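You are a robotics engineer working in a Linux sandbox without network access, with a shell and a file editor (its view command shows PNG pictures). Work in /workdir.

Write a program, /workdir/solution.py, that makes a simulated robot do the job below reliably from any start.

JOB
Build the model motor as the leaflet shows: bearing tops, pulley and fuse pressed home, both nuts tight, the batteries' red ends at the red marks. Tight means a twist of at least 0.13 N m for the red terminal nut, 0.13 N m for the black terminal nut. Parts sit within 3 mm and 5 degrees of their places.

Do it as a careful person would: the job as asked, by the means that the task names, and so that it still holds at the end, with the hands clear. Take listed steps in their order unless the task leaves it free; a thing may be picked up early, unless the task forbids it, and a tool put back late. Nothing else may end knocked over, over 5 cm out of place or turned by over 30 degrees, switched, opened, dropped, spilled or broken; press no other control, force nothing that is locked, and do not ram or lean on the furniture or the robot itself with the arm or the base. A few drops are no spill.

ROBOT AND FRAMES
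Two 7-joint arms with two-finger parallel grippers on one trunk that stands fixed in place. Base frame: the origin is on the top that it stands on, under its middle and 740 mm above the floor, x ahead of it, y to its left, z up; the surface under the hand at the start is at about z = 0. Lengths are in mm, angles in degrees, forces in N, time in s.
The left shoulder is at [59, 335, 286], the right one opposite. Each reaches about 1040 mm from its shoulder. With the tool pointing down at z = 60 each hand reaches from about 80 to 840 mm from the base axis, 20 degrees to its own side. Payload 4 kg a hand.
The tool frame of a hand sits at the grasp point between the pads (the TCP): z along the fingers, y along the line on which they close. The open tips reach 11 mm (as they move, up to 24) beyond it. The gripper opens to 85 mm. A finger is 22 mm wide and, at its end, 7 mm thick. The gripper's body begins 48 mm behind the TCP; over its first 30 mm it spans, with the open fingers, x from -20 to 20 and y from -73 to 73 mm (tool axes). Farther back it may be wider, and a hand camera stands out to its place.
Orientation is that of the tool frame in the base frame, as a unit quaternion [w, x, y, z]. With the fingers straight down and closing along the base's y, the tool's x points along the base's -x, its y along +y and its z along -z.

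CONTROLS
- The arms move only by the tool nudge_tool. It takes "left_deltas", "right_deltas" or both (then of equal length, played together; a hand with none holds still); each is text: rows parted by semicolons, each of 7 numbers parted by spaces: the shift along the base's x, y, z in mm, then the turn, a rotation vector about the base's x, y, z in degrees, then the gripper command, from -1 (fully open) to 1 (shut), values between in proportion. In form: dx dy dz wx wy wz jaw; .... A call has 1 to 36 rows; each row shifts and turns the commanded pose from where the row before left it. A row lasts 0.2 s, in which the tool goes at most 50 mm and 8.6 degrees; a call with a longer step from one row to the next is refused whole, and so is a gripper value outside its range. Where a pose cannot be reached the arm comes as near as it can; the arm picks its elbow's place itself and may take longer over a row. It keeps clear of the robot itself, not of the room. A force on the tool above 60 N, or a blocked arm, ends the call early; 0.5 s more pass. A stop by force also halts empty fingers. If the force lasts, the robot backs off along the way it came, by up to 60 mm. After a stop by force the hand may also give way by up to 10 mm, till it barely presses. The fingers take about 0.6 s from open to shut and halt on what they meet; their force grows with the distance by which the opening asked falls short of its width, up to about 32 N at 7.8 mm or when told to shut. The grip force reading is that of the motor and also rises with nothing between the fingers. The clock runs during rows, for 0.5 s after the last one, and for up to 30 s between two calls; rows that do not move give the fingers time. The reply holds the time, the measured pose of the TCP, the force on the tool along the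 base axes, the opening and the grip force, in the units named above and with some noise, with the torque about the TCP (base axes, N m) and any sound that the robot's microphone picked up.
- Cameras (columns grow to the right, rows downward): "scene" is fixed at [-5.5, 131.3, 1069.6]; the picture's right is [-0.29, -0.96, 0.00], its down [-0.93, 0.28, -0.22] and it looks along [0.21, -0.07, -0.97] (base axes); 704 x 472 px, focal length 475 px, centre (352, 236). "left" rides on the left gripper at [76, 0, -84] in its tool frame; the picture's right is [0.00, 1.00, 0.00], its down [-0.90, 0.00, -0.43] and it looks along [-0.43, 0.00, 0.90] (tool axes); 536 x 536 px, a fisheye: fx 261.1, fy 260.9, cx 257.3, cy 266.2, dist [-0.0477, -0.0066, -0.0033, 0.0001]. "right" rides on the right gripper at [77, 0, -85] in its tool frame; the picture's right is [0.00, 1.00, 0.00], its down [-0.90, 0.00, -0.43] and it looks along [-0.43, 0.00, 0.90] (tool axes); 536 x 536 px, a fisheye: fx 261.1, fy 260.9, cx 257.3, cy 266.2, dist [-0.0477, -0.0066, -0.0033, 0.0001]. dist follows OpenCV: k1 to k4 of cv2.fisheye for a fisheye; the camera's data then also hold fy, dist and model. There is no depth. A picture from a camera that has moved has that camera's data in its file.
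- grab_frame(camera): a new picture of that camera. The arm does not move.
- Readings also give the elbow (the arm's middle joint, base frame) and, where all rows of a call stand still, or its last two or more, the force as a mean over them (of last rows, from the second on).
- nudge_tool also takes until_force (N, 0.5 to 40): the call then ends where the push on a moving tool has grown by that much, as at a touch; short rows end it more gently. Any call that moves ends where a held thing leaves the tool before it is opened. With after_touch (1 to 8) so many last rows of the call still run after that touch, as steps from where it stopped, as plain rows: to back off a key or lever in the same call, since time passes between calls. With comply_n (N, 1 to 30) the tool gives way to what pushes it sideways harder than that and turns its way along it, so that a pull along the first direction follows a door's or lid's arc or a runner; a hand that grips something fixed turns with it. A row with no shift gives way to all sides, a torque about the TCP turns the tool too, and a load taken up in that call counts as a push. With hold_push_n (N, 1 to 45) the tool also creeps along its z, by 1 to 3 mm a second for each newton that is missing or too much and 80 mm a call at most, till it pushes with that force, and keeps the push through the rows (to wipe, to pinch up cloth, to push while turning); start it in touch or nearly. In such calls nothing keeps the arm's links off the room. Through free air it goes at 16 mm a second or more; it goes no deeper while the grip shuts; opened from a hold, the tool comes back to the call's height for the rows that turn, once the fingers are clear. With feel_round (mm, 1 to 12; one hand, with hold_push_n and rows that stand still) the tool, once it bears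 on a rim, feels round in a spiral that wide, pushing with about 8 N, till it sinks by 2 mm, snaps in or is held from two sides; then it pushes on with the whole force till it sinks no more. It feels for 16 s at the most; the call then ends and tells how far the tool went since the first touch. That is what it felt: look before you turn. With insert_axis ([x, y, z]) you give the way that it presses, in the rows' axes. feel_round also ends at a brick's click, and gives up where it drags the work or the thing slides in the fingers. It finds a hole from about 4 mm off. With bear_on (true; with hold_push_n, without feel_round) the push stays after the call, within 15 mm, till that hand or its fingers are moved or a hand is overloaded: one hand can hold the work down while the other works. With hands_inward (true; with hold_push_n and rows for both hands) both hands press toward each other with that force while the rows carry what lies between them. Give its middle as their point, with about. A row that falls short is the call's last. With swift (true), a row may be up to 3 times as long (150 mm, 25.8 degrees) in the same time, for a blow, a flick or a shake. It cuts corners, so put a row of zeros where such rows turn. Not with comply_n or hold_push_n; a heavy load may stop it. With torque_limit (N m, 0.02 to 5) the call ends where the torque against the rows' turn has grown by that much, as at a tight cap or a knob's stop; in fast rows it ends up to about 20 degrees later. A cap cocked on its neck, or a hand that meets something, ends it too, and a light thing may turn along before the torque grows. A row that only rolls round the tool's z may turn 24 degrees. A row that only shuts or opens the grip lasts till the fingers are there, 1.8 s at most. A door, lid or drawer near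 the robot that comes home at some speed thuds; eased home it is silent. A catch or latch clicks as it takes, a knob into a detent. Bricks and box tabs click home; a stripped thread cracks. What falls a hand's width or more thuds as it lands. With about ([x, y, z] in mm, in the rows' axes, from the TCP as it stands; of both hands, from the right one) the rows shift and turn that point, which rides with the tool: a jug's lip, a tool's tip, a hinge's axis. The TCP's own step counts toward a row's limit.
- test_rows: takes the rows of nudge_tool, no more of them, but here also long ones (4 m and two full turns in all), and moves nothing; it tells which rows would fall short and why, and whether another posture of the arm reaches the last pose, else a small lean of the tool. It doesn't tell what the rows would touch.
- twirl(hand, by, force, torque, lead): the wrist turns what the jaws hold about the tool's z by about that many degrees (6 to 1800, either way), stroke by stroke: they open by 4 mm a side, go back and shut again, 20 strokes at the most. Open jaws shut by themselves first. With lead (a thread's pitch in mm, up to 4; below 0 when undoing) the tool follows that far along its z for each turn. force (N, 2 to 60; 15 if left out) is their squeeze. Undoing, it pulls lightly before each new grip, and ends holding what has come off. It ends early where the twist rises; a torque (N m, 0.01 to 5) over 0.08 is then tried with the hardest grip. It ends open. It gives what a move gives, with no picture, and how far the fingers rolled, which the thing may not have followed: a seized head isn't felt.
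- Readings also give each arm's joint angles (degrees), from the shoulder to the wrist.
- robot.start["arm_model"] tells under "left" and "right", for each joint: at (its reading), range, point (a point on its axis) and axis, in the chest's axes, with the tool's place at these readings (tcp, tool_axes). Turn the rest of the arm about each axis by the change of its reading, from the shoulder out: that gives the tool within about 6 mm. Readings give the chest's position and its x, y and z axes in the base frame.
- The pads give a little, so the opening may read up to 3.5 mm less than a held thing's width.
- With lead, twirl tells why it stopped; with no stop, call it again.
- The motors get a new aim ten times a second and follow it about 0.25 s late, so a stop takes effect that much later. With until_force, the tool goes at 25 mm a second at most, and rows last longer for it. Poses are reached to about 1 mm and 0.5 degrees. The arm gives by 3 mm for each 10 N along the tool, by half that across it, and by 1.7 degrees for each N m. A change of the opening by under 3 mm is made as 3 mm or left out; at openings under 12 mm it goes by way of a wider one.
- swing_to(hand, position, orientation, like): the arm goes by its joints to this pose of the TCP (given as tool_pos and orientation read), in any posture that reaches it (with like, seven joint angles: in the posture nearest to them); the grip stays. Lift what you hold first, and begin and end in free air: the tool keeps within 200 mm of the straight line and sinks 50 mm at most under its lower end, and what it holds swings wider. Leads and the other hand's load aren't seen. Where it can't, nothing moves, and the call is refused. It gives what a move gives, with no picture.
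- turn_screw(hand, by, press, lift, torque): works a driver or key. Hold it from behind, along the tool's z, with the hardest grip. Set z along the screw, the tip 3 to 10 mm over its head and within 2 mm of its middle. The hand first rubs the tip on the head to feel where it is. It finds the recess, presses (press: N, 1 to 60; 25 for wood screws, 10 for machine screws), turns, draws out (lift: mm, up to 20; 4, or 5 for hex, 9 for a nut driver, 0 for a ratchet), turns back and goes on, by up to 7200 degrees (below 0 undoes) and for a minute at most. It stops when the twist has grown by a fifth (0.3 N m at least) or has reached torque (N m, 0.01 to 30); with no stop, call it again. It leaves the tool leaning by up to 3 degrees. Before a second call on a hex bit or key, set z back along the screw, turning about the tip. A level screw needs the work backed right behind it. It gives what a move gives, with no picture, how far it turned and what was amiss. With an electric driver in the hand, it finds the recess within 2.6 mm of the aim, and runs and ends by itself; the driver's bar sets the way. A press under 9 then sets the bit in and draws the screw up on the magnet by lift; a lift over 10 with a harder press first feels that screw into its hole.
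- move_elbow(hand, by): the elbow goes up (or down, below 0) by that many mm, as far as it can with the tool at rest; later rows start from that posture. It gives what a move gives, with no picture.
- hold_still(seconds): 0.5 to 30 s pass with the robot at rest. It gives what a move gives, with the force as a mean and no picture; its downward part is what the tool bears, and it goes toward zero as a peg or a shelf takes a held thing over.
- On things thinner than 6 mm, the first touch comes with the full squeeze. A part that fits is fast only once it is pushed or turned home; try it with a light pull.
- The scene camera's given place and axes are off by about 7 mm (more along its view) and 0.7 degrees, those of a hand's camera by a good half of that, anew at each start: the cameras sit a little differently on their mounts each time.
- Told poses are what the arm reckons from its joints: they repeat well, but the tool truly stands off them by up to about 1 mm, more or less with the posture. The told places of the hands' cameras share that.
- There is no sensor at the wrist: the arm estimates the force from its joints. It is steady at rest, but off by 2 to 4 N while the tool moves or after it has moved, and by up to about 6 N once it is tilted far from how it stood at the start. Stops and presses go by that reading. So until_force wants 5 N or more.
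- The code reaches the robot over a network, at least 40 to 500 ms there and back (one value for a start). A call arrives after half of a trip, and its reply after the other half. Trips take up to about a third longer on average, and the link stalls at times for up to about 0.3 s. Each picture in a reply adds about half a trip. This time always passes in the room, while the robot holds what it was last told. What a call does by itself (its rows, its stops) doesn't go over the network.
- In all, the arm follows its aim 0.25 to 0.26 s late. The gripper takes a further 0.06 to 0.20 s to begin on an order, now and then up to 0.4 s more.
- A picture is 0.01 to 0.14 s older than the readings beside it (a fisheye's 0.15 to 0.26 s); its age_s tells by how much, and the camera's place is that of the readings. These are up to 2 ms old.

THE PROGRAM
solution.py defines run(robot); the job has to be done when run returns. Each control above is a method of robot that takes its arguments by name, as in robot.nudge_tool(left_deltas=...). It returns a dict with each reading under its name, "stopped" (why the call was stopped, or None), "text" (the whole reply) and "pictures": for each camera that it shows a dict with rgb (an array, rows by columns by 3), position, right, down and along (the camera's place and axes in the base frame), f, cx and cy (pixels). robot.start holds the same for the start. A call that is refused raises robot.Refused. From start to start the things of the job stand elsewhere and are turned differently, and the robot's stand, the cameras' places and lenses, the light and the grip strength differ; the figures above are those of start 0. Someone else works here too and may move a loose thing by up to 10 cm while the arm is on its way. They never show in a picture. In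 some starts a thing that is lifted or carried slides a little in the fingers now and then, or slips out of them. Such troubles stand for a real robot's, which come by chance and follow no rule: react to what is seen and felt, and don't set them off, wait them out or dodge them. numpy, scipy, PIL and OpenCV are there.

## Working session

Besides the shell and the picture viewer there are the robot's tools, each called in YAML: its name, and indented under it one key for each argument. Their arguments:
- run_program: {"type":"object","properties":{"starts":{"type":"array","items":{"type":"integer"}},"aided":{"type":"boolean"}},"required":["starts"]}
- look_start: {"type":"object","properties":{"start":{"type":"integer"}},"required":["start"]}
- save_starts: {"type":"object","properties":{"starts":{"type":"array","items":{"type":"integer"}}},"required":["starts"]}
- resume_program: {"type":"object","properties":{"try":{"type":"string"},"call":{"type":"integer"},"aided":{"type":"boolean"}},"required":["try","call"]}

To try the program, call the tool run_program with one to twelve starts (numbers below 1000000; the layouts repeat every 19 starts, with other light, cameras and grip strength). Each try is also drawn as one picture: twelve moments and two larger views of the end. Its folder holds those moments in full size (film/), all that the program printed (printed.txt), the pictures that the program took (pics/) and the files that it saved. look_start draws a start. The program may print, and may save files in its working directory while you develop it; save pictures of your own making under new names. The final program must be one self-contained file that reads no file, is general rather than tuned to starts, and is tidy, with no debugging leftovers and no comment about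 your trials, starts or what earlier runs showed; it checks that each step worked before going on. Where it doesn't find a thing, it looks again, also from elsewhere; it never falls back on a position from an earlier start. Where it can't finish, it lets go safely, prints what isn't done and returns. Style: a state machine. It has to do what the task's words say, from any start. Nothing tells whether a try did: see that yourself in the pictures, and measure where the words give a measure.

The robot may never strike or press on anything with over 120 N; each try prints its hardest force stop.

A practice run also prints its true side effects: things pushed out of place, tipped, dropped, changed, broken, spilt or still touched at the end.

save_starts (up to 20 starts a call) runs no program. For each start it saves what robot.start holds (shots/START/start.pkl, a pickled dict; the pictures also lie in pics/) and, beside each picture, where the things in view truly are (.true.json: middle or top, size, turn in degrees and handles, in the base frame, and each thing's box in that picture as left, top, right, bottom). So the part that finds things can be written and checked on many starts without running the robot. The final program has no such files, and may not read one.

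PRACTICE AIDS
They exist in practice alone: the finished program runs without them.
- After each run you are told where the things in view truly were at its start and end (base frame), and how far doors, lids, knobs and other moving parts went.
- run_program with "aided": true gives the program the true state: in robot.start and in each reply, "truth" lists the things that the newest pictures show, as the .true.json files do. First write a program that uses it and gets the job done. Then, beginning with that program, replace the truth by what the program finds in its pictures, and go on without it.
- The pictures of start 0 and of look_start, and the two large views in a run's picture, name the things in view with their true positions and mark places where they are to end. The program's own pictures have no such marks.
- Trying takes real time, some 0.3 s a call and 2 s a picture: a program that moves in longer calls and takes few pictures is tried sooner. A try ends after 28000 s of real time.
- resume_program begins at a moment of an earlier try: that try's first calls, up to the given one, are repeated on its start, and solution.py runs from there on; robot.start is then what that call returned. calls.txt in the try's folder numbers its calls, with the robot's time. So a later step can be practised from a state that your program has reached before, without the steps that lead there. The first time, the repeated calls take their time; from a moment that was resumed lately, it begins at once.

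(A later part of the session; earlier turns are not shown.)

```bash
cd /workdir; cat src/f_search.py src/g_arm.py
```

```text
# ---------------------------------------------------------------------------
# Finding things in pictures
# ---------------------------------------------------------------------------

class Part:
    """A thing of the kit, where it was seen, and how well the pictures bore that out."""

    def __init__(self, kind, frame, score=1.0):
        self.kind, self.frame, self.score = kind, frame, score

    @property
    def middle(self):
        return apply(self.frame, self.kind.shape.middle)

    @property
    def cloud(self):
        return apply(self.frame, self.kind.shape.cloud)

    @property
    def blocker(self):
        return self.kind.shape, self.frame, 0.7

    def covers(self, point):
        return np.hypot(*(self.cloud[:, :2] - point[:2]).T).min() < 4

    def share_in(self, other):
        local = apply(inverse(other.frame) @ self.frame, self.kind.shape.skin[0][::7])
        return ((local > other.kind.shape.low) & (local < other.kind.shape.high)).all(1).mean()

    def overlaps(self, other):
        return max(self.share_in(other), other.share_in(self)) > 0.25


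class Grid:
    """A level grid of square cells between two corners."""

    def __init__(self, low, high, cell):
        self.low, self.cell = np.array(low[:2], float), cell
        self.size = (np.ceil((np.array(high[:2]) - self.low) / cell) + 1).astype(int)
        self.places = self.low + cell * np.indices(self.size).transpose(1, 2, 0)

    def points(self, z):
        return np.dstack([self.places, np.full(self.size, float(z))])

    def cells(self, points):
        return tuple(np.clip(np.round((points[..., :2] - self.low) / self.cell).astype(int), 0, self.size - 1).T)

    def mosaic(self, views, z, layer):
        """The mean over the views of layer(view), nearer views counting more, and its weight."""
        points, total, weights = self.points(z), 0.0, 1e-9
        for view in views:
            pixels = view.project(points)
            weight = (sample(view.clear, pixels) * view.in_picture(pixels)
                      * (300 / np.linalg.norm(points - view.eye, axis=2)) ** 6)
            total, weights = total + weight * sample(layer(view), pixels), weights + weight
        return total / weights, weights


def spots(kind, views, grid):
    """The places on a grid where a patch of the kind's colour and size shows, the plainest first."""
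    size = np.sqrt(np.sort(kind.shape.high - kind.shape.low)[:2].prod())
    like, _ = grid.mosaic(views, kind.waist, lambda v: v.likeness(kind.colour))
    sigma = 0.45 * size / grid.cell
    blob = cv2.GaussianBlur(like, None, sigma) - cv2.GaussianBlur(like, None, 2.5 * sigma)
    peaks = (blob > 0.05) & (blob >= cv2.dilate(blob, np.ones((5, 5))))
    alone = blob * (1 - cv2.GaussianBlur(like, None, 4 * sigma)) ** 3
    return grid.points(kind.waist)[peaks][np.argsort(-alone[peaks])]


def best_views(views, point, radius, count):
    """The nearest views that show the surroundings of a point, each from another side if possible."""
    around = point + radius * np.array([EX, -EX, EY, -EY, 0 * EZ])
    options = [(np.linalg.norm(v.eye - point) * (1 + 1.5 * np.mean(~v.sees(around))), v)
               for v in views if v.sees(around).sum() >= 3]
    chosen = []
    while options and len(chosen) < count:
        def cost(option):
            apart = min((slope(unit(option[1].eye - point), unit(v.eye - point)) for v in chosen), default=25)
            return option[0] * (1.5 - min(apart, 25) / 50)
        best = min(options, key=cost)
        options.remove(best)
        if not chosen or best[0] < 2 * np.linalg.norm(chosen[0].eye - point):
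            chosen.append(best[1])
    return chosen


class Stencil:
    """Scores poses of a part near a point: its colours should show inside its outline, not round it."""

    def __init__(self, kind, views, point, play):
        self.kind, self.views, self.height = kind, views, point[2]
        cell = 1.9 * kind.shape.spacing
        reach = int(np.ceil(play / cell))
        extent = 2 * kind.shape.radius + (reach + 5) * cell
        self.grid = Grid(point - extent, point + extent, cell)
        self.shifts = np.indices((2 * reach + 1,) * 2).reshape(2, -1).T - reach
        self.names = [name for name in COLOURS if name in kind.shape.colours]
        self.labels = np.array([self.names.index(c) + 1 if c in COLOURS else -1 for c in kind.shape.skin[2]])
        self.layers = []
        for view in views:
            pixels = view.project(self.grid.points(self.height))
            layers = [sample(view.likeness(name), pixels) for name in [kind.colour] + self.names]
            self.layers.append(np.array(layers).ravel())

    def scores(self, frame):
        """The score for each shift of a frame."""
        points, total = apply(frame, self.kind.shape.skin[0]), 0.0
        offsets = self.shifts @ (self.grid.size[1], 1)
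        for view, layers in zip(self.views, self.layers):
            way = points - view.eye
            order = np.argsort(-np.einsum("nk,nk->n", way, way))
            drawn = np.zeros(self.grid.size, np.int16)
            drawn[self.grid.cells((view.eye + way * (self.height - view.eye[2]) / way[:, 2:])[order])] = self.labels[order]
            inside = np.flatnonzero(drawn > 0)
            ring = np.flatnonzero((cv2.dilate((drawn != 0).astype(np.uint8), np.ones((5, 5))) > 0) & (drawn == 0))
            inside = inside + drawn.ravel()[inside].astype(int) * drawn.size
            if len(inside):
                total = total + (layers.take(inside + offsets[:, None], mode="clip").mean(1)
                                 - layers.take(ring + offsets[:, None], mode="clip").mean(1))
        return total / len(self.views) + np.zeros(len(offsets))

    def best(self, frame):
        scores = self.scores(frame)
        shift = self.shifts[scores.argmax()] * self.grid.cell
        return Part(self.kind, shifted(frame, (*shift, 0)), float(scores.max()))


def guesses(kind, views, place):
    """Rough poses for a part that lies near a place: up to two clearly different ones for each rest."""
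    stencil = Stencil(kind, views, np.array([*place[:2], kind.waist]), 6 + 0.25 * kind.shape.radius)
    kept = []
    for lies in kind.lies:
        found = sorted((stencil.best(shifted(lie, (*place[:2], FLOOR))) for lie in lies), key=lambda s: -s.score)
        apart = [s for s in found if gap(kind.nearest(s.frame, found[0].frame), found[0].frame)[1] > 50]
        kept += found[:1] + [s for s in apart[:1] if s.score > 0.85 * found[0].score]
    best = max(guess.score for guess in kept)
    return [guess.frame for guess in kept if guess.score > max(0.7 * best, 0.15)]


def reaches(views, point, doubt):
    """Search widths in pixels for a fit that starts up to doubt mm off."""
    first = max(doubt * view.focal[0] / np.linalg.norm(view.eye - point) for view in views)
    return np.geomspace(np.clip(first, 2.5, 12), 1.5, 4)


def locate_base(view, near):
    """The base's pose as one picture alone shows it, when it stands about at a frame."""
    start = Stencil(BASE, [view], apply(near, (0, 0, PLATE)), 10).best(near).frame
    for doubt, spread in ((7, (8, 8, 3, 1, 1, 4)), (2, (8, 8, 8, 3, 3, 3))):
        found = fit(BASE.shape, start, [view], spread, reaches([view], near[:3, 3], doubt))
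        start = found.frame
    return found


def calibrate(lens, views, near):
    """Find how a camera sits from views of the base from several sides; gives the base's pose.

    The lens is left as it was, and None is given, if the views do not agree."""
    fits = [(view, locate_base(view, near)) for view in views]
    seen = [(view.told, inverse(view.camera) @ found.frame) for view, found in fits if found.support > 0.5]
    marks = corners((-80, -60, PLATE), (80, 60, PLATE))[::2]

    def misses(x):
        base = apply(near @ twist(x[6:]), marks)
        return np.array([apply(told @ twist(x[:6]) @ relative, marks) - base for told, relative in seen])

    def residuals(x):
        base = near @ twist(x[6:])
        return np.r_[misses(x).ravel(), x[:3] / 20, x[3:6] * 30, base[2, 3], 300 * base[:2, 2]]

    if len(seen) < 4:
        return None
    solution = least_squares(residuals, np.zeros(12), loss="soft_l1", f_scale=0.4).x
    if np.median(np.abs(misses(solution))) > 0.5:
        return None
    lens.correction = twist(solution[:6])
    return near @ twist(solution[6:])


def settle(kind, views, frame, doubt, others=()):
    """Fit a lying part that is up to doubt mm off, first as it should rest, then more freely."""
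    middle = apply(frame, kind.shape.middle)
    rough = fit(kind.shape, frame, views, (4, 4, 3, 1, 1, 6), reaches(views, middle, doubt), others)
    return fit(kind.shape, rough.frame, views, (2, 2, 2, 4, 4, 4), (2.5, 2, 1.5), others)


def rate(kind, views, found):
    """How well colours and edges together bear out a fitted pose."""
    middle = apply(found.frame, kind.shape.middle)
    return float(np.sqrt(max(Stencil(kind, views, middle, 0).scores(found.frame)[0], 0) * found.support))


def identify(kind, views, place, others=(), known=None):
    """The best pose for a part of this kind near a place, or None; a known frame is tried too."""
    near = best_views(views, place, 0.6 * kind.shape.radius, 2)
    found = []
    for frame in guesses(kind, near, place) + ([] if known is None else [known]) if near else []:
        fitted = settle(kind, near, frame, 3 + 0.03 * kind.shape.radius, others)
        sunk = max(-kind.foot(fitted.frame) - 1.5, 0)
        unusual = abs(fitted.frame[2, :3] @ kind.rests[0][2]) < 0.95
        found.append(Part(kind, fitted.frame, rate(kind, near, fitted) * np.exp(-sunk / 8 - 0.04 * unusual)))
    return max(found, key=lambda s: s.score, default=None)


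def search(wanted, views, grid, known=(), allowed=lambda point: True):
    """Look for a list of kinds on a grid, away from the known things; gives the parts found."""
    found, blockers = [], [thing.blocker for thing in known]
    for kind in dict.fromkeys(wanted):
        places = (p for p in spots(kind, views, grid) if allowed(p) and not any(t.covers(p) for t in known))
        found += filter(None, (identify(kind, views, place, blockers)
                               for place in itertools.islice(places, 4 + 2 * wanted.count(kind))))
    taken = []
    for part in sorted(found, key=lambda p: -p.score):
        if (part.score > 0.35 and sum(t.kind is part.kind for t in taken) < wanted.count(part.kind)
                and not any(part.overlaps(thing) for thing in [*known, *taken])):
            taken.append(part)
    return taken


# ---------------------------------------------------------------------------
# The hands and arms
# ---------------------------------------------------------------------------

class Trouble(Exception):
    """A move or a check has failed; the state machine decides what to do about it."""


class Refusal(Trouble):
    """The robot would not make a move, and nothing has moved."""


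FULL_OPENING = 85.0
PAD_LENGTH, PAD_HALF_WIDTH = 37.5, 11.0
TOUCH = 6.0

# Spheres (x, y, z, radius) that hold a hand and its wrist, in the tool frame.
HAND_SPHERES = np.array(
    [(0, s * y, z, r) for s in BOTH for y, z, r in ((18, 8, 22), (38, -30, 28), (48, -70, 28))]
    + [(0, 0, -80, 42), (-44, 0, -105, 28), (82, 0, -100, 32), (58, 20, -160, 36), (58, -20, -160, 36)]
    + [(0, 0, z, 48) for z in (-130, -175, -220, -265, -310)], float)


def fingertip(width):
    """How far the fingertips reach beyond the TCP at a given opening."""
    return np.sqrt(55 ** 2 - ((width - 13) / 2) ** 2) - 30.9


@lru_cache(None)
def hand_boxes(width):
    """Low and high corners of the boxes that hold the half of a hand on the tool's +y side."""
    tip, y = fingertip(width), width / 2
    return np.array([
        [(-11, y, tip - PAD_LENGTH), (11, y + 7.5, tip)],
        [(-11, y, tip - 40), (11, y + 13, tip - 7)],
        [(-14, y, tip - 55), (14, y + 20, tip - 38)],
        [(-14.5, y, tip - 60), (14.5, y + 32, tip - 44)],
        [(-20, y, -50), (20, y / 2 + 51, tip - 56)],
        [(-21, 0, -97), (21, 75, -48)],
        [(-42, 0, -190), (42, 44, -94)],
        [(-61, 0, -130), (-30, 23, -78)],
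        [(40, 0, -132), (108, 25, -73)],
        [(35, 0, -192), (92, 48, -122)]])


@lru_cache(None)
def hand_shape(width):
    """The part of a hand that its own camera sees."""
    return Shape([Box((a[0], b[0]), (s * a[1], s * b[1]), (a[2], b[2]), "hand")
                  for a, b in hand_boxes(width)[:6] for s in BOTH])


@lru_cache(None)
def hand_corners(width):
    half = np.vstack([corners(*box) for box in hand_boxes(width)])
    return np.vstack([half, half * (1, -1, 1)])


def hand_clearance(tool, width, points):
    """The least distance between the hand and any of the points."""
    local = apply(inverse(tool), points)
    local[:, 1] = np.abs(local[:, 1])
    least = np.inf
    for low, high in hand_boxes(width):
        out = np.maximum(low - local, local - high)
        least = min(least, np.maximum(np.maximum(out[:, 0], out[:, 1]), out[:, 2]).min(initial=np.inf))
    return least


def tool_pose(reply, name):
    w, *vector = reply[name + "_orientation"]
    return pose(reply[name + "_tool_pos"], Rotation.from_quat([*vector, w]).as_matrix())


class Arm:
    """One arm with its hand and camera: its latest readings and its plain moves."""

    def __init__(self, robot, name):
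        start = robot.start
        chest = pose(start["chest position"], Rotation.from_matrix(np.array(start["chest axes"]).T).as_matrix())
        self.robot, self.name, self.lens = robot, name, Lens()
        self.kinematics = Kinematics(start["arm_model"][name], chest)
        self.side = np.sign(self.kinematics.shoulder[1])
        self.mount = inverse(tool_pose(start, name)) @ camera_pose(start["pictures"][name])
        self.jaw = -1.0
        self.load = np.zeros((0, 3))
        self.read(start)

    def read(self, reply):
        self.tool = tool_pose(reply, self.name)
        self.joints = np.array(reply[self.name + "_joint angles"], float)
        self.width = float(reply[self.name + "_gripper_width"])
        self.force = np.array(reply[self.name + "_wrist_force"], float)
        return reply

    def call(self, control, **arguments):
        try:
            return self.read(getattr(self.robot, control)(**arguments))
        except self.robot.Refused as refusal:
            raise Refusal(f"{control} was refused: {refusal}") from None

    def spheres(self, joints):
        """Centres, for each row of joint angles, and radii of spheres that hold the arm and hand."""
        tools, points, _ = self.kinematics.forward(joints)
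        hand = HAND_SPHERES[:, :3] @ tools[:, :3, :3].transpose(0, 2, 1) + tools[:, None, :3, 3]
        links = [points[:, a, None] + np.linspace(0.25, 1, 5)[:, None] * (points[:, b] - points[:, a])[:, None]
                 for a, b in ((5, 3), (3, 1))]
        return np.concatenate([hand, *links], 1), np.r_[HAND_SPHERES[:, 3], np.full(10, 55.0)]

    def lowest(self, tool):
        """Height of the lowest point of the hand and its load."""
        return apply(tool, np.vstack([hand_corners(30), self.load]))[:, 2].min()

    def nudge(self, steps, **options):
        """Play rows of six numbers each, with the grip as it is."""
        rows = "; ".join(" ".join(f"{v:.3f}" for v in (*step, self.jaw)) for step in steps)
        return self.call("nudge_tool", **{self.name + "_deltas": rows}, **options)

    def steps_to(self, goal, pace, start=None):
        start = self.tool if start is None else start
        distance, angle = gap(start, goal)
        count = int(np.clip(max(distance / pace, angle / 7 + 1), 1, 34))
        return [np.r_[goal[:3, 3] - start[:3, 3], rotvec(goal[:3, :3] @ start[:3, :3].T)] / count] * count

    def slide(self, goal, pace=24.0):
        """Go straight to a pose through free air."""
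        self.check_arrival(self.nudge(self.steps_to(goal, pace)), goal)

    def check_arrival(self, reply, goal):
        distance, angle = gap(self.tool, goal)
        if reply["stopped"] or distance > 4 or angle > 3:
            raise Trouble(f"the {self.name} arm fell {distance:.0f} mm short: {reply['stopped']}")

    def probe(self, goal, pace=1.2, force=TOUCH):
        """Go slowly toward a pose; tells whether something was touched on the way."""
        return self.nudge(self.steps_to(goal, pace), until_force=force)["stopped"] is not None

    def swing(self, goal, joints):
        x, y, z, w = Rotation.from_matrix(goal[:3, :3]).as_quat()
        reply = self.call("swing_to", hand=self.name, position=goal[:3, 3].tolist(),
                          orientation=[float(v) for v in (w, x, y, z)], like=joints.tolist())
        self.check_arrival(reply, goal)

    def open_to(self, width):
        jaw = float(np.clip(1 - 2 * width / FULL_OPENING, -1, 1))
        if jaw != self.jaw:
            self.jaw = jaw
            self.nudge([np.zeros(6)])

    def rest(self):
        return self.call("hold_still", seconds=0.5)

    def look(self):
        self.rest()
        picture = self.robot.grab_frame(camera=self.name)["pictures"][self.name]
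        self.tool = camera_pose(picture) @ inverse(self.mount)
        return View(picture, self.lens, [(hand_shape(round(self.width)), self.tool, 1.0)])
```

```bash
cd /workdir; cat src/h_room.py src/i_bench.py
```

```text
# ---------------------------------------------------------------------------
# Finding postures and ways that keep clear of the room
# ---------------------------------------------------------------------------

SWIVELS = np.array([0, 20, -20, 40, -40, 65, -65])
TRAVEL_HEIGHT, OWN_SPACE = 115.0, 570.0
LEAFLET_HALF, LEAFLET_LEAN = 210.0, 24.0
MAST = np.array([(-0.2 * z, 0, z, 55 if z < 100 else 35) for z in range(20, 700, 45)], float)
SIGHT = turn(EY, -12) @ EZ


class Room:
    """The large obstacles: the table, the leaflet, the camera mast and the arms themselves."""

    def __init__(self, arms):
        self.arms = arms
        self.leaflet, self.leaflet_half = pose((445, 0, 0), turn(EY, LEAFLET_LEAN)), 1000.0
        self.sides, self.back = [-OWN_SPACE, OWN_SPACE], 620.0
        pedestals = [(*arm.kinematics.shoulder[:2], z, 50) for arm in arms for z in range(0, 300, 35)]
        self.fixed = np.vstack([MAST, pedestals])

    def measure(self, views):
        """Find the table's edges and the leaflet's foot in the pictures."""
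        grid = Grid((80, -1000), (760, 1000), 4)
        table, weights = grid.mosaic(views, 0, lambda v: v.likeness("table"))
        plain = cv2.morphologyEx(((table > 0.6) & (weights > 1e-3)).astype(np.uint8), cv2.MORPH_OPEN, np.ones((3, 3)))
        ys, xs = grid.places[0, plain.sum(0) > 12, 1], grid.places[plain.sum(1) > 12, 0, 0]
        if len(xs) and len(ys):
            self.sides = [min(ys[0] + 15, -OWN_SPACE), max(ys[-1] - 15, OWN_SPACE)]
            self.back = max(xs[-1] - 15, self.back)
        paper = grid.mosaic(views, 0, lambda v: v.likeness("cream"))[0] - table
        best, kernel = 0.6, Grid((-80, -260), (80, 260), grid.cell)
        for yaw in range(-12, 13):
            across, along, _ = np.moveaxis(kernel.points(0) @ turn(EZ, yaw), 2, 0)
            sheet = (across > 0) & (across < 20) & (np.abs(along) < LEAFLET_HALF)
            around = (np.abs(across) < 20) & (np.abs(along) < LEAFLET_HALF + 30) & ~sheet
            match = cv2.filter2D(paper, -1, sheet / sheet.sum() - around / around.sum())
            match[(grid.places[..., 0] < 400) | (grid.places[..., 0] > self.back - 60)] = 0
            if match.max() > best:
                best, foot = match.max(), grid.points(0).reshape(-1, 3)[match.argmax()]
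                self.leaflet = pose(foot, turn(EZ, yaw) @ turn(EY, LEAFLET_LEAN))
                self.leaflet_half = LEAFLET_HALF + 15

    def leeway(self, points):
        """How far points are from the leaflet and the walls."""
        local = apply(inverse(self.leaflet), points)
        leaflet = np.maximum(-local[..., 0], np.abs(local[..., 1]) - self.leaflet_half)
        walls_apart = np.minimum(points[..., 1] - self.sides[0], self.sides[1] - points[..., 1])
        return np.minimum(np.minimum(leaflet, walls_apart), self.back - points[..., 0])

    def other(self, arm):
        return self.arms[1 - self.arms.index(arm)]

    @lru_cache(None)
    def parked(self, arm):
        """Tool pose and joint angles of an arm that waits at its side."""
        out = OWN_SPACE - 100 - abs(arm.kinematics.shoulder[1])
        place = arm.kinematics.shoulder * (1, 1, 0) + (np.sqrt(300 ** 2 - out ** 2), out * arm.side, 330)
        tool = pose(place, downward(180))
        return tool, arm.kinematics.postures(tool, 0)[0]

    def clearance(self, arm, joints, other_joints=None):
        """For each row of joint angles, the least distance to the large obstacles."""
        other = self.other(arm)
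        centres, radii = arm.spheres(joints)
        theirs, their_radii = other.spheres(self.parked(other)[1] if other_joints is None else other_joints)
        least = np.minimum((self.leeway(centres) - radii).min(1), (centres[:, 11:, 2] - radii[11:] - 40).min(1))
        for mine, balls in ((slice(None, -5), self.fixed), (slice(None), np.column_stack([theirs[0], their_radii]))):
            distances = cdist(centres[:, mine].reshape(-1, 3), balls[:, :3]) - balls[:, 3]
            least = np.minimum(least, (distances.min(1).reshape(len(centres), -1) - radii[mine]).min(1))
        return least

    def strain(self, arm, joints, other_joints=None):
        """A cost for postures near a joint's limit, a stretched wrist or an obstacle (inf if unusable)."""
        slack = arm.kinematics.slack(joints).min(1)
        clear = self.clearance(arm, joints, other_joints)
        cost = (2 * np.maximum(1 - slack / 15, 0) + np.maximum(1 - clear / 40, 0) * 2
                + np.maximum(1 - np.abs(joints[:, [1, 5]]).max(1) / 25, 0)
                + np.maximum(1 - np.abs(joints[:, 5]) / 15, 0) * 0.7 + np.maximum(1 - joints[:, 3] / 45, 0) * 4)
        return np.where((slack > 3) & (clear > 6), cost, np.inf)

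    def raised(self, arm, tool):
        return shifted(tool, EZ * max(TRAVEL_HEIGHT - arm.lowest(tool), 0))

    def postures(self, arm, tools, other_joints=None):
        """For each tool pose the best joint angles and their cost; the way up from it counts too."""
        highs = np.repeat([self.raised(arm, tool) for tool in tools], len(SWIVELS), 0)
        swivels = np.tile(SWIVELS, len(tools))
        joints = arm.kinematics.postures(np.repeat(tools, len(SWIVELS), 0), swivels)
        cost = np.full(len(joints), np.inf)
        good = np.flatnonzero(np.isfinite(joints).all(1))
        if len(good):
            cost[good] = self.strain(arm, joints[good], other_joints) + np.abs(swivels[good]) / 90
            good = np.flatnonzero(np.isfinite(cost))
        if len(good):
            high, error = arm.kinematics.follow(joints[good], highs[good], 4)
            cost[good] += np.where(error < 1, 0.3 * self.strain(arm, high, other_joints), np.inf)
        best = cost.reshape(len(tools), -1).argmin(1) + np.arange(len(tools)) * len(SWIVELS)
        return joints[best], cost[best]

    def straight(self, arm, goal):
        """The joint angles at the end of a straight move, or None if the arm cannot make it."""
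        distance, angle = gap(arm.tool, goal)
        path, count = [arm.joints], int(max(distance / 25, angle / 8)) + 1
        for i in range(count):
            joints, error = arm.kinematics.follow(path[-1], between(arm.tool, goal, (i + 1) / count))
            if error[0] > 1 or np.abs(joints[0] - path[-1]).max() > 35:
                return None
            path.append(joints[0])
        strain = self.strain(arm, np.array(path[1:]), self.other(arm).joints)
        return path[-1] if np.isfinite(strain).all() else None

    def swing_is_clear(self, arm, start, end):
        path = np.linspace(start, end, 25)
        tools = arm.kinematics.forward(path)[0]
        places = tools[:, :3, 3]
        clear = self.clearance(arm, path, self.other(arm).joints)
        return (min(arm.lowest(tool) for tool in tools) > TRAVEL_HEIGHT - 15
                and clear.min() > min(20, clear[0] - 2, clear[-1] - 2)
                and places[:, 2].min() > places[[0, -1], 2].min() - 40
                and np.linalg.norm(places - np.linspace(places[0], places[-1], 25), axis=1).max() < 180)

    def ways(self, arm, start, end):
        """Chains of postures that lead from start to end, the shorter ones first."""
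        yield [end]
        tools = arm.kinematics.forward([start, end])[0]
        middle = arm.kinematics.forward((start + end) / 2)[0][0]
        places = [middle[:3, 3], tools[:, :3, 3].mean(0), *tools[:, :3, 3],
                  arm.kinematics.shoulder + (280, -60 * arm.side, -80)]
        for rise, place, rotation in itertools.product((40, 120, 220), places, (middle, tools[0], tools[1])):
            via, cost = self.postures(arm, [pose(place + EZ * rise, rotation[:3, :3])], self.other(arm).joints)
            if np.isfinite(cost[0]):
                yield [via[0], end]
        ends = [self.postures(arm, [shifted(tool, EZ * 120)], self.other(arm).joints) for tool in tools]
        if all(np.isfinite(cost[0]) for _, cost in ends):
            yield [joints[0] for joints, _ in ends] + [end]

    def swing(self, arm, joints):
        """Swing from where the arm is in free air to a posture in free air."""
        refusals = 0
        for way in self.ways(arm, arm.joints, joints):
            if refusals < 6 and all(self.swing_is_clear(arm, a, b) for a, b in zip([arm.joints] + way, way)):
                try:
                    for via in way:
                        arm.swing(arm.kinematics.forward(via)[0][0], via)
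                    return
                except Refusal:
                    refusals += 1
        raise Refusal(f"there is no free way for the {arm.name} arm")

    def rise(self, arm):
        if arm.lowest(arm.tool) < TRAVEL_HEIGHT - 2:
            arm.slide(self.raised(arm, arm.tool))

    def is_parked(self, arm):
        return gap(arm.tool, self.parked(arm)[0])[0] < 10

    def park(self, arm):
        if not self.is_parked(arm):
            self.rise(arm)
            self.swing(arm, self.parked(arm)[1])

    def travel(self, arm, tool, joints, alone=True):
        """Up, across and down to a tool pose, with the other arm out of the way."""
        if alone:
            self.park(self.other(arm))
        self.rise(arm)
        self.swing(arm, arm.kinematics.follow(joints, self.raised(arm, tool), 5)[0][0])
        if arm.lowest(tool) < TRAVEL_HEIGHT - 2:
            arm.slide(tool)

    def viewpoints(self, arm, point, distance, rotations):
        """(cost, tool pose, joint angles) for each way to look at a point, the cheapest first."""
        tools = [pose(point - rotation @ (distance * SIGHT + arm.mount[:3, 3]), rotation) for rotation in rotations]
        joints, costs = self.postures(arm, tools)
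        found = [(cost + np.abs(q - arm.joints).max() / 150 + slope(-tool[:3, :3] @ SIGHT) / 20, tool, q)
                 for cost, tool, q in zip(costs, tools, joints) if np.isfinite(cost)]
        return sorted(found, key=lambda entry: entry[0])


# ---------------------------------------------------------------------------
# What is known of the things on the table, and the looks that keep it up to date
# ---------------------------------------------------------------------------

CLUTTER_HEIGHT, SURE = 13.0, 0.6
LOOKING = [downward(yaw, lean) for yaw in range(0, 360, 30) for lean in (0, 12, 30)]
ALL_ROUND = [downward(yaw, lean) @ turn(EX, roll) for yaw in range(0, 360, 30)
             for lean, roll in ((0, 0), (12, 0), (35, 0), (10, 25), (10, -25))]


def around(point, reach, cell=3):
    return Grid(np.asarray(point) - reach, np.asarray(point) + reach, cell)


def level(frame):
    return pose((*frame[:2, 3], 0), turn(EZ, heading(frame[:3, 0])))


class Bench:
    """The base with what is built on it, the loose parts, and the other things in the way."""

    def __init__(self, room):
        self.room = room
        self.base, self.loose, self.built = None, [], {}
        self.views, self.decoys = [], []
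        self.ground = Grid((-30, -1000), (640, 760), 3)
        self.rough = np.ones(self.ground.size, bool)
        self.fixtures = np.zeros((0, 3))

    def placed(self, step):
        return Part(step.kind, self.base.frame @ self.built[step.name])

    def goal(self, step):
        """The frame that a step's part is to have, given how the part that takes it stands."""
        seat = step.seat
        if step.host is not None:
            host = STEP[step.host]
            seat = self.built[host.name] @ inverse(host.seat) @ seat
        return self.base.frame @ seat

    def assembly(self, but=None):
        return [self.placed(step) for step in STEPS if step.name in self.built and step is not but]

    def things(self, but=None):
        return [t for t in (self.base, *self.loose) if t not in (None, but)] + self.assembly(but)

    def blockers(self, but=None):
        return [thing.blocker for thing in self.things(but)]

    def missing(self):
        wanted = [step.kind for step in STEPS if step.name not in self.built]
        for part in self.loose:
            if part.kind in wanted:
                wanted.remove(part.kind)
        return wanted

    def obstacles(self, point, reach, but=None):
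        """Points on all solid things that a hand working at a point could meet."""
        points = np.vstack([self.fixtures] + [thing.cloud for thing in self.things(but)])
        distances = np.linalg.norm(points - point, axis=1)
        points = points[(distances < reach) & (points[:, 2] > 0.2 * distances - 10)]
        points = points[np.argsort(-points[:, 2])]
        return points[np.unique(np.round(points / 2).astype(int) @ (1 << 24, 1 << 12, 1), return_index=True)[1]]

    def clutter(self, view, point):
        """Points on the rims, nests and cloths that a view shows round a point."""
        grid = around(point, 60, 1.5)
        points = grid.points(CLUTTER_HEIGHT - 4).reshape(-1, 3)
        points = points[sample(view.roughness, view.project(points)) > 0.06]
        points = points[view.sees(points, [(t.kind.shape, t.frame, 2.5) for t in self.things()])]
        return np.vstack([points * (1, 1, 0) + EZ * z for z in (CLUTTER_HEIGHT - 5, CLUTTER_HEIGHT)])

    def on_table(self, point):
        return self.room.leeway(point) > 0 and np.hypot(*(self.room.fixed[:, :2] - point[:2]).T).min() > 35

    # Looking

    def look(self, arm):
        self.views = self.views[-39:] + [arm.look()]
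        return self.views[-1]

    def look_at(self, point, distance, arms=None, rotations=LOOKING, unlike=()):
        """Take a picture of a point, if possible from another side than the given views."""
        point = np.asarray(point, float)
        obstacles = self.obstacles(point, 400)
        options = []
        for arm in arms or self.room.arms:
            for cost, tool, joints in self.room.viewpoints(arm, point, distance, rotations):
                camera = tool @ arm.mount
                turned = min((gap(camera, v.camera)[1] for v in unlike), default=0)
                aside = min((slope(unit(camera[:3, 3] - point), unit(v.eye - point)) for v in unlike), default=0)
                cost += self.room.is_parked(arm) - min(turned, 70) / 15 - min(aside, 25) / 7
                options.append((cost, arm, tool, joints))
        options.sort(key=lambda option: option[0])
        clear = (o for o in options if hand_clearance(o[2], FULL_OPENING, obstacles) > 15)
        for _, arm, tool, joints in itertools.islice(clear, 5):
            try:
                arm.open_to(FULL_OPENING)
                self.room.travel(arm, tool, joints)
                return self.look(arm)
            except Refusal:
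                continue
        return None

    def sweep(self, places, distance=260, skip_seen=False):
        """Take pictures of those of the places that are on the table; gives the views."""
        views = []
        for x, y in places:
            seen = skip_seen and any(np.hypot(*(v.eye[:2] - (x, y))) < 110 for v in self.views)
            if self.room.sides[0] + 110 < y < self.room.sides[1] - 110 and not seen:
                views.append(self.look_at((x, y, 0), distance))
        return [view for view in views if view is not None]

    # The base

    def find_base(self, views):
        """Search the views for the base; tells whether it was found."""
        found = search([BASE], views, Grid((60, -600), (540, 600), 8), allowed=self.on_table)
        if found:
            self.base = Part(BASE, level(found[0].frame))
        return bool(found)

    def track_base(self, view, others=()):
        """Refit the base in a new view; tells whether it still stands about where it did."""
        others = [*others, *self.blockers(self.base)]
        for doubt in (2.5, 8):
            found = fit(BASE.shape, self.base.frame, [view], (doubt, doubt, 1, 0.3, 0.3, doubt),
                        reaches([view], self.base.middle, doubt), others, level(self.base.frame))
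            if found.support > 0.5:
                self.base.frame = found.frame
                return True
        return False

    def calibrate(self, arm):
        """Learn how an arm's camera sits by looking at the base from several sides."""
        views = []
        for _ in range(8):
            view = self.look_at(apply(self.base.frame, EZ * PLATE), 185, [arm], ALL_ROUND, views)
            if view is not None and locate_base(view, self.base.frame).support < 0.4:
                views = [view] if self.find_base([view]) else views
            elif view is not None:
                views.append(view)
            frame = calibrate(arm.lens, views, self.base.frame) if len(views) >= 5 else None
            if frame is not None:
                self.base.frame = frame
                return
        raise Trouble(f"the {arm.name} camera could not be calibrated on the base")

    # The loose parts

    def seek(self, views, grid=None):
        """Search the views for the parts that are still missing."""
        while self.missing():
            found = search(self.missing(), views, grid or self.ground, self.things() + self.decoys, self.on_table)
            self.loose += found
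            if not found:
                break

    def examine(self, part):
        """Look closely at a doubtful part from two sides, and keep what is found there."""
        views = []
        for _ in range(2):
            views += filter(None, [self.look_at(part.middle, 170, unlike=views)])
        self.loose.remove(part)
        found = search(self.missing(), views, around(part.middle, 130), self.things(), self.on_table)
        for thing in found:
            if np.linalg.norm(thing.middle - part.middle) < 25 and thing.score > 0.5:
                thing.score = max(thing.score, SURE)
                self.loose.append(thing)
            elif thing.score > SURE:
                self.loose.append(thing)
        if not any(thing.overlaps(part) for thing in self.loose):
            self.decoys.append(part)

    def map_ground(self):
        """Note where the table is not known to be bare."""
        rough, weights = self.ground.mosaic(self.views, 3, lambda v: np.float32(v.roughness > 0.035))
        table = self.ground.mosaic(self.views, 0, lambda v: v.likeness("table"))[0]
        self.rough = (rough > 0.25) | (weights < 0.02) | (table < 0.4)

    def free_spots(self, radius, but=None):
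        """Places on bare ground with that much room round them."""
        taken = self.rough.copy()
        for points in [self.fixtures] + [thing.cloud for thing in self.things(but)]:
            taken[self.ground.cells(points)] = True
        room = cv2.distanceTransform(np.uint8(~taken), cv2.DIST_L2, 5) * self.ground.cell
        return self.ground.points(0)[room > radius], room[room > radius]
```

```bash
cd /workdir; cat src/j_grasp.py src/k_job.py
```

```text
# ---------------------------------------------------------------------------
# Choosing a grasp that suits both the place where a part lies and the place where it goes
# ---------------------------------------------------------------------------

# A bearing is one orientation of the tool in a part's frame, with many places for the TCP.
Bearing = namedtuple("Bearing", "rotation width places costs")
Stand = namedtuple("Stand", "frame opening joints")
Plan = namedtuple("Plan", "cost arm grasp width pick place")

HOVER, STEEPEST, AMPLE = 45.0, 67.0, 6.0
NOTHING = np.zeros((0, 3))


def clearances(rotation, places, width, points):
    """The hand's distance from the points, up to AMPLE, for TCP places in the plane between its pads."""
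    local, shifts = (points - places[0]) @ rotation, (places - places[0]) @ rotation
    x, y, z = local[:, 0], np.abs(local[:, 1]), local[:, 2]
    (x0, _, z0), (x1, _, z1) = shifts.min(0) - AMPLE, shifts.max(0) + AMPLE
    least = np.full(len(places), AMPLE)
    for low, high in hand_boxes(round(2 * width) / 2):
        near = ((z < high[2] + z1) & (z > low[2] + z0) & (y > low[1] - AMPLE) & (y < high[1] + AMPLE)
                & (x < high[0] + x1) & (x > low[0] + x0))
        if near.any():
            middle, half = (low + high) / 2, (high - low) / 2
            out = np.maximum(np.abs(x[near] - middle[0] - shifts[:, :1]) - half[0],
                             np.abs(z[near] - middle[2] - shifts[:, 2:]) - half[2])
            least = np.minimum(least, np.maximum(out, np.abs(y[near] - middle[1]) - half[1]).min(1))
    return least


@lru_cache(None)
def bearings(kind):
    """The ways to hold a part, costed by how firm each is."""
    found, centre = [], kind.shape.skin[0].mean(0)
    for (axis, *bounds), sign, angle in itertools.product(kind.grips, BOTH, range(0, 360, 15)):
        low, high = np.array(bounds, float).T
        middle, width = (low + high) / 2, high[axis] - low[axis]
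        face = np.array(list(itertools.product(
            *([middle[k]] if k == axis else ticks(low[k], high[k], (high - low).max() / 20) for k in range(3)))))
        y = sign * np.eye(3)[axis]
        rotation = axes(y, turn(y, angle) @ EZ)
        x, _, z = ((face - middle) @ rotation).T
        offset, depth = (a.reshape(-1, 1) for a in np.meshgrid(
            np.linspace(-1, 1, 17) * (x.max() + 7), np.geomspace(2.6, min(np.ptp(z) + 8, 22), 16)))
        inside = np.minimum(PAD_HALF_WIDTH - np.abs(x - offset), z.min() + depth - z)
        share = (inside > 0) / np.maximum((inside > 0).sum(1, keepdims=True), 1)
        touch = share @ face
        spread = np.sqrt(np.maximum(share @ (face ** 2).sum(1) - (touch ** 2).sum(1), 0))
        costs = ((2.5 + 0.12 * np.linalg.norm((touch - centre)[:, :2], axis=1)) / (spread + 0.5)
                 + 0.025 * np.abs(share @ x - offset[:, 0]) + np.maximum(6 - inside.max(1), 0) / 8
                 + 0.002 * depth[:, 0] + max(width - 60, 0) / 40)
        places = middle + np.hstack([offset, 0 * offset, z.min() + depth - fingertip(width)]) @ rotation.T
        usable = (inside.max(1) > 2) & (clearances(rotation, places, width + 2, kind.shape.cloud) > 0)
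        if usable.any():
            found.append(Bearing(rotation, width, places[usable], costs[usable]))
    return found


class Station:
    """One end of a carry: the frames that the part may have there, and what is in the way.

    path gives the shifts of the open hand on its way there, from the direction of its fingers."""

    def __init__(self, room, frames, floor, points, clutter, plays, path):
        self.room, self.frames, self.floor = room, np.array(frames), floor
        self.points, self.clutter, self.plays, self.path = points, clutter, plays, path

    def leaning(self, bearing):
        """For each frame, a cost for a tool that does not point straight down; inf if it leans too far."""
        camera_side, closing, fingers = (self.frames[:, 2, :3] @ bearing.rotation).T
        lean = np.degrees(np.arccos(np.clip(-fingers, -1, 1)))
        cost = 0.8 * (lean / 45) ** 2 + lean / 300 + 4 * np.abs(closing) + 0.3 * np.maximum(-camera_side, 0)
        return np.where((lean < STEEPEST) & (np.abs(closing) < 0.45), cost, np.inf)

    def nearness(self, frame, bearing):
        """For each place of a bearing, a cost for nearness to other things, and the best opening."""
        rotation, places = frame[:3, :3] @ bearing.rotation, apply(frame, bearing.places)
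        lowest = (hand_corners(bearing.width) @ rotation[2]).min() + places[:, 2] - self.floor
        shut = clearances(rotation, places, bearing.width, self.points)
        swept = np.vstack([self.points - shift for shift in self.path(rotation[:, 2])])
        openings, costs = np.minimum(bearing.width + np.array(self.plays), FULL_OPENING), []
        for rank, opening in enumerate(openings):
            clear = np.minimum(shut, clearances(rotation, places, opening, swept))
            low = np.minimum(*(clearances(rotation, places, w, self.clutter) for w in (bearing.width, opening)))
            cost = (1.2 * (1 - clear / AMPLE) ** 2 + 1.5 * np.clip(1 - low / 2, 0, 1.5)
                    + 0.1 * np.maximum(2.5 - lowest, 0) + 0.15 * rank)
            costs.append(np.where((clear > 0.6) & (lowest > 0.6), cost, np.inf))
        return np.min(costs, 0), openings[np.argmin(costs, 0)]

    def stands(self, bearing, arms, limit):
        """For each arm: the least cost at each place of a bearing, and the stand that gives it."""
        leaning = self.leaning(bearing)
        frames, leaning = self.frames[leaning < limit], leaning[leaning < limit]
        tools = frames @ pose(bearing.places[bearing.costs.argmin()], bearing.rotation)
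        known, result = {}, {}
        for arm in arms if len(frames) else []:
            joints, strain = self.room.postures(arm, tools)
            least = leaning + 0.5 * strain
            costs, stands = np.full(len(bearing.costs), np.inf), np.full(len(bearing.costs), None)
            for i in np.argsort(least):
                if least[i] >= min(limit, (costs + bearing.costs - bearing.costs.min()).min() + 0.2):
                    break
                if i not in known:
                    known[i] = self.nearness(frames[i], bearing)
                for k in np.flatnonzero(least[i] + known[i][0] < costs):
                    costs[k], stands[k] = least[i] + known[i][0][k], Stand(frames[i], known[i][1][k], joints[i])
            if np.isfinite(costs).any():
                result[arm] = costs, stands
        return result


def plan_carry(kind, source, target, arms, limit=np.inf):
    """The cheapest plan to take a part from one station to another, or None."""
    options = [(b.costs.min(), source.leaning(b).min(), target.leaning(b).min(), b) for b in bearings(kind)]
    best = None
    for hold, lean_here, lean_there, bearing in sorted(options, key=lambda option: sum(option[:3])):
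        if hold + lean_here + lean_there >= limit:
            break
        there = target.stands(bearing, arms, limit - hold - lean_here)
        for arm, (costs, picks) in source.stands(bearing, list(there), limit - hold - lean_there).items():
            total = bearing.costs + costs + there[arm][0]
            k = total.argmin()
            if total[k] < limit:
                grasp = pose(bearing.places[k], bearing.rotation)
                best, limit = Plan(total[k], arm, grasp, bearing.width, picks[k], there[arm][1][k]), total[k] - 0.02
    return best


def pick_station(bench, part, clutter=NOTHING):
    """Where a part lies: the hand comes straight down, then along its fingers."""
    def path(fingers):
        return [0 * EZ, -HOVER / 2 * fingers, -HOVER * fingers, 30 * EZ - HOVER * fingers]
    return Station(bench.room, part.kind.variants(part.frame), max(part.kind.foot(part.frame), 0),
                   bench.obstacles(part.middle, 230, part), clutter, (14, 8), path)


def seat_station(bench, step):
    """Where a part goes on the motor: it comes along the step's way, and the hand leaves backward."""
    way, goal = bench.base.frame[:3, :3] @ step.way, bench.goal(step)

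    def path(fingers):
        return [0 * EZ, -25 * fingers, -(step.depth + 8) * way]
    return Station(bench.room, step.kind.spins(shifted(goal, -step.drop * way)), 2.0,
                   bench.obstacles(goal[:3, 3], 230, step), NOTHING, (7,), path)


def table_station(bench, part, rest, spot):
    """A free spot where a part may be set down, turned any way."""
    def path(fingers):
        return [0 * EZ, -HOVER * fingers]
    frames = [part.kind.resting(turn(EZ, yaw) @ rest, spot) for yaw in range(0, 360, 15)]
    return Station(bench.room, frames, 1.0, bench.obstacles(spot, 230, part), NOTHING, (10,), path)


# ---------------------------------------------------------------------------
# The job: a state machine whose states are methods that return the next state
# ---------------------------------------------------------------------------

SURVEYS = [
    [(340, 130), (130, 150), (320, 360), (340, -130), (130, -150), (320, -360), (330, -590), (150, -530)],
    [(430, 270), (230, 260), (160, 480), (400, 0), (430, -270), (220, -270), (230, -470), (430, -500)],
    [(520, 350), (330, 520), (60, 200), (150, 0), (60, -200), (520, -350), (250, -740), (500, -680)],
]
ATTEMPTS = 8


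class Job:
    def __init__(self, robot):
        self.arms = [Arm(robot, "left"), Arm(robot, "right")]
        self.room = Room(self.arms)
        self.bench = Bench(self.room)
        self.done, self.failures = [], 0
        self.step = self.part = self.plan = self.spot = self.held = None

    def run(self, state):
        while state is not None:
            trace('state', self, state)
            try:
                state = state()
            except Trouble as trouble:
                print(f"{self.step.name if self.step else 'survey'}: {trouble}")
                trace('TROUBLE', trouble)
                return

    # Finding the kit

    def survey(self):
        """Map the table, find the base, and calibrate both hand cameras on it."""
        bench = self.bench
        for places in SURVEYS:
            bench.sweep(places)
            self.room.measure(bench.views)
            if bench.find_base(bench.views):
                break
        else:
            raise Trouble("the base is not to be seen")
        for arm in sorted(self.arms, key=self.room.is_parked):
            bench.calibrate(arm)
        bench.sweep([place for place in places if abs(place[1]) > OWN_SPACE - 110], skip_seen=True)
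        self.room.measure(bench.views)
        bench.map_ground()
        bench.seek(bench.views)
        return self.take_stock

    def take_stock(self):
        """Make sure of every loose part, looking again from elsewhere for those that are missing."""
        bench, places = self.bench, [place for survey in SURVEYS[1:] + SURVEYS[:1] for place in survey]
        for _ in range(40):
            trace('stock', [(p.kind.name, round(p.score, 2), np.round(p.middle)) for p in bench.loose if p.score < SURE], [k.name for k in bench.missing()])
            doubtful = [part for part in bench.loose if part.score < SURE]
            if doubtful:
                bench.examine(doubtful[0])
            elif bench.missing() and places:
                bench.sweep(places[:4], 220)
                places = places[4:]
            else:
                break
            bench.seek(bench.views)
        return self.choose

    # Taking a part

    def choose(self):
        """Take the next step of the leaflet, and the loose part that suits it best."""
        self.step = next((step for step in STEPS if step.name not in self.done), None)
        if self.step is None:
            return None
        parts = [part for part in self.bench.loose if part.kind is self.step.kind]
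        if not parts:
            raise Trouble("the part has not been found")
        plans = [(self.make_plan(part), part) for part in parts]
        (self.plan, self.spot), self.part = min(plans, key=lambda p: p[0][0].cost if p[0][0] else np.inf)
        return self.sight

    def make_plan(self, part, clutter=NOTHING, arms=None):
        """A plan to take a part to its seat, or else to a spot where it can be taken better."""
        bench, kind, arms = self.bench, part.kind, arms or self.arms
        source = pick_station(bench, part, clutter)
        plan = plan_carry(kind, source, seat_station(bench, self.step), arms)
        trace('plan', kind.name, plan and (plan.arm.name, round(plan.cost, 2), plan.width, plan.pick.opening, [round(slope(-(s.frame @ plan.grasp)[:3, 2])) for s in (plan.pick, plan.place)], np.round(plan.grasp[:3, 3], 1)))
        return plan, None

    def sight(self):
        """Look at the part from above, and plan again from what is seen."""
        bench, part, plan = self.bench, self.part, self.plan
        yaw = heading((plan.pick.frame @ plan.grasp)[:3, 1]) - 90
        self.above = bench.look_at(part.middle, 165, [plan.arm], [downward(yaw + a, lean) for a in (0, 30, -30) for lean in (12, 0)])
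        self.above = self.above or bench.look_at(part.middle, 165)
        self.refind([self.above])
        self.plan, self.spot = self.make_plan(part, bench.clutter(self.above, part.middle))
        if self.plan is None:
            raise Trouble("there is no way to take the part")
        return self.pick

    def refind(self, views):
        part = self.part
        found = identify(part.kind, views, part.middle, self.bench.blockers(part), part.frame)
        trace('refind', found and (round(found.score, 2), np.round(found.middle, 1), np.round(gap(part.kind.nearest(found.frame, part.frame), part.frame), 1), round(slope(found.frame[:3, 2])), round(part.kind.foot(found.frame), 1)))
        if found is None or found.score < 0.4:
            raise Trouble("the part is not where it was")
        part.frame, part.score = found.frame, found.score

    def pick(self):
        """Hover over the part, measure it from there, and close the fingers on it."""
        bench, part, plan, arm = self.bench, self.part, self.plan, self.plan.arm
        self.room.travel(arm, backed(plan.pick.frame @ plan.grasp, HOVER), plan.pick.joints)
        view = bench.look(arm)
        self.refind([self.above, view])
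        frame = part.kind.nearest(part.frame, plan.pick.frame)
        tool = frame @ plan.grasp
        arm.open_to(plan.pick.opening)
        arm.slide(backed(tool, 30))
        touched = arm.probe(tool, 3.0)
        trace('descent', touched, np.round(apply(inverse(tool), arm.tool[:3, 3]), 1), arm.force)
        if touched and gap(arm.tool, tool)[0] > 1.5:
            raise Trouble("a finger met something beside the part")
        before = arm.tool
        arm.open_to(0)
        trace('closed', arm.width, plan.width, arm.force, np.round(apply(inverse(before), arm.tool[:3, 3]), 1))
        if not plan.width - 5 < arm.width < plan.width + 2:
            raise Trouble("the fingers did not close on the part")
        self.held = inverse(arm.tool) @ frame
        self.held[1, 3] = inverse(plan.grasp)[1, 3]
        bench.loose.remove(part)
        arm.load = apply(self.held, corners(part.kind.shape.low, part.kind.shape.high))
        arm.slide(shifted(arm.tool, 25 * EZ), 6)
        return self.carry

    # Putting it in place

    def check_hold(self, view):
        """Measure how the part sits in the hand."""
        arm, kind = self.plan.arm, self.part.kind
        start = arm.tool @ self.held
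        found = fit(kind.shape, start, [view], (1.5, 0.3, 0.5, 1, 3, 1), (6, 4, 2.5, 1.5), basis=arm.tool[:3, :3])
        held = inverse(arm.tool) @ found.frame
        trace('hold', round(found.support, 2), np.round(apply(held, kind.shape.middle) - apply(self.held, kind.shape.middle), 2), np.round(rotvec(held[:3, :3] @ self.held[:3, :3].T), 1))
        self.held = held

    def observe(self):
        """One picture that shows both the held part and the base; gives the tool's pose at the seat."""
        bench, arm, step = self.bench, self.plan.arm, self.step
        view = bench.look(arm)
        self.check_hold(view)
        before = bench.base.frame
        if not bench.track_base(view, [(step.kind.shape, arm.tool @ self.held, 1.0)]):
            raise Trouble("the base is not where it was")
        trace('base', np.round(bench.base.frame[:3, 3] - before[:3, 3], 2), np.round(rotvec(bench.base.frame[:3, :3] @ before[:3, :3].T), 2))
        goal = bench.goal(step)
        if step.kind.round_axis is not None:
            goal = step.kind.spun(goal, (arm.tool @ self.held)[:3, 1])
        return goal @ inverse(self.held)

    def carry(self):
        """Take the part over its seat and line it up."""
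        arm, step, plan = self.plan.arm, self.step, self.plan
        way = self.bench.base.frame[:3, :3] @ step.way
        hover = shifted(plan.place.frame @ plan.grasp, -way * (step.depth + 7))
        self.room.travel(arm, self.room.raised(arm, hover), plan.place.joints)
        seated = self.observe()
        arm.slide(shifted(seated, -way * (step.depth + 7)), 12)
        return self.insert

    def insert(self):
        """Slide the part in, feeling for the opening if it lands on the rim."""
        arm, step = self.plan.arm, self.step
        seated = self.observe()
        way = self.bench.base.frame[:3, :3] @ step.way

        def short():
            return float((seated[:3, 3] - arm.tool[:3, 3]) @ way)
        arm.slide(shifted(seated, -way * (step.depth + 3)), 2)
        trace('lined', np.round(arm.tool[:3, 3] - seated[:3, 3] + way * short(), 2), round(short() - step.depth, 1))
        touched = arm.probe(shifted(seated, way * (2 - 2 * step.drop)), 1.5)
        trace('probe', touched, round(short(), 1), 'of', step.depth, arm.force, np.round(arm.tool[:3, 3] - seated[:3, 3] + way * short(), 2))
        if short() > 1.5 + step.drop and step.finish != "screw":
            reply = arm.nudge([np.zeros(6)] * 3, hold_push_n=25 if step.finish else 8, feel_round=2.5, insert_axis=way.tolist())
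            trace('feel', reply["stopped"], round(short(), 1), arm.force, np.round(arm.tool[:3, 3] - seated[:3, 3] + way * short(), 2), reply["text"][:300])
        if step.finish == "screw":
            reply = arm.call("twirl", hand=arm.name, by=1800, force=15, torque=0.16, lead=1.0)
            trace('twirl', round(short(), 1), reply["text"][:400])
        return self.release

    def release(self):
        arm, step, bench = self.plan.arm, self.step, self.bench
        expected = arm.tool @ self.held
        arm.open_to(self.plan.place.opening)
        arm.load, self.held = NOTHING, None
        arm.slide(backed(arm.tool, HOVER), 8)
        arm.open_to(FULL_OPENING)
        bench.built[step.name] = inverse(bench.base.frame) @ expected
        view = bench.look(arm)
        bench.track_base(view)
        goal = step.kind.nearest(bench.goal(step), expected)
        found = fit(step.kind.shape, goal, [view], (1, 1, 1, 1, 1, 2), (5, 3, 2, 1.5), bench.blockers(step))
        bench.built[step.name] = inverse(bench.base.frame) @ step.kind.nearest(found.frame, bench.goal(step))
        trace('placed', round(found.support, 2), np.round(bench.built[step.name][:3, 3] - step.seat[:3, 3], 2), np.round(rotvec(bench.built[step.name][:3, :3] @ step.seat[:3, :3].T), 1))
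        self.done.append(step.name)
        return self.choose


def run(robot):
    job = Job(robot)
    job.run(job.survey)
```

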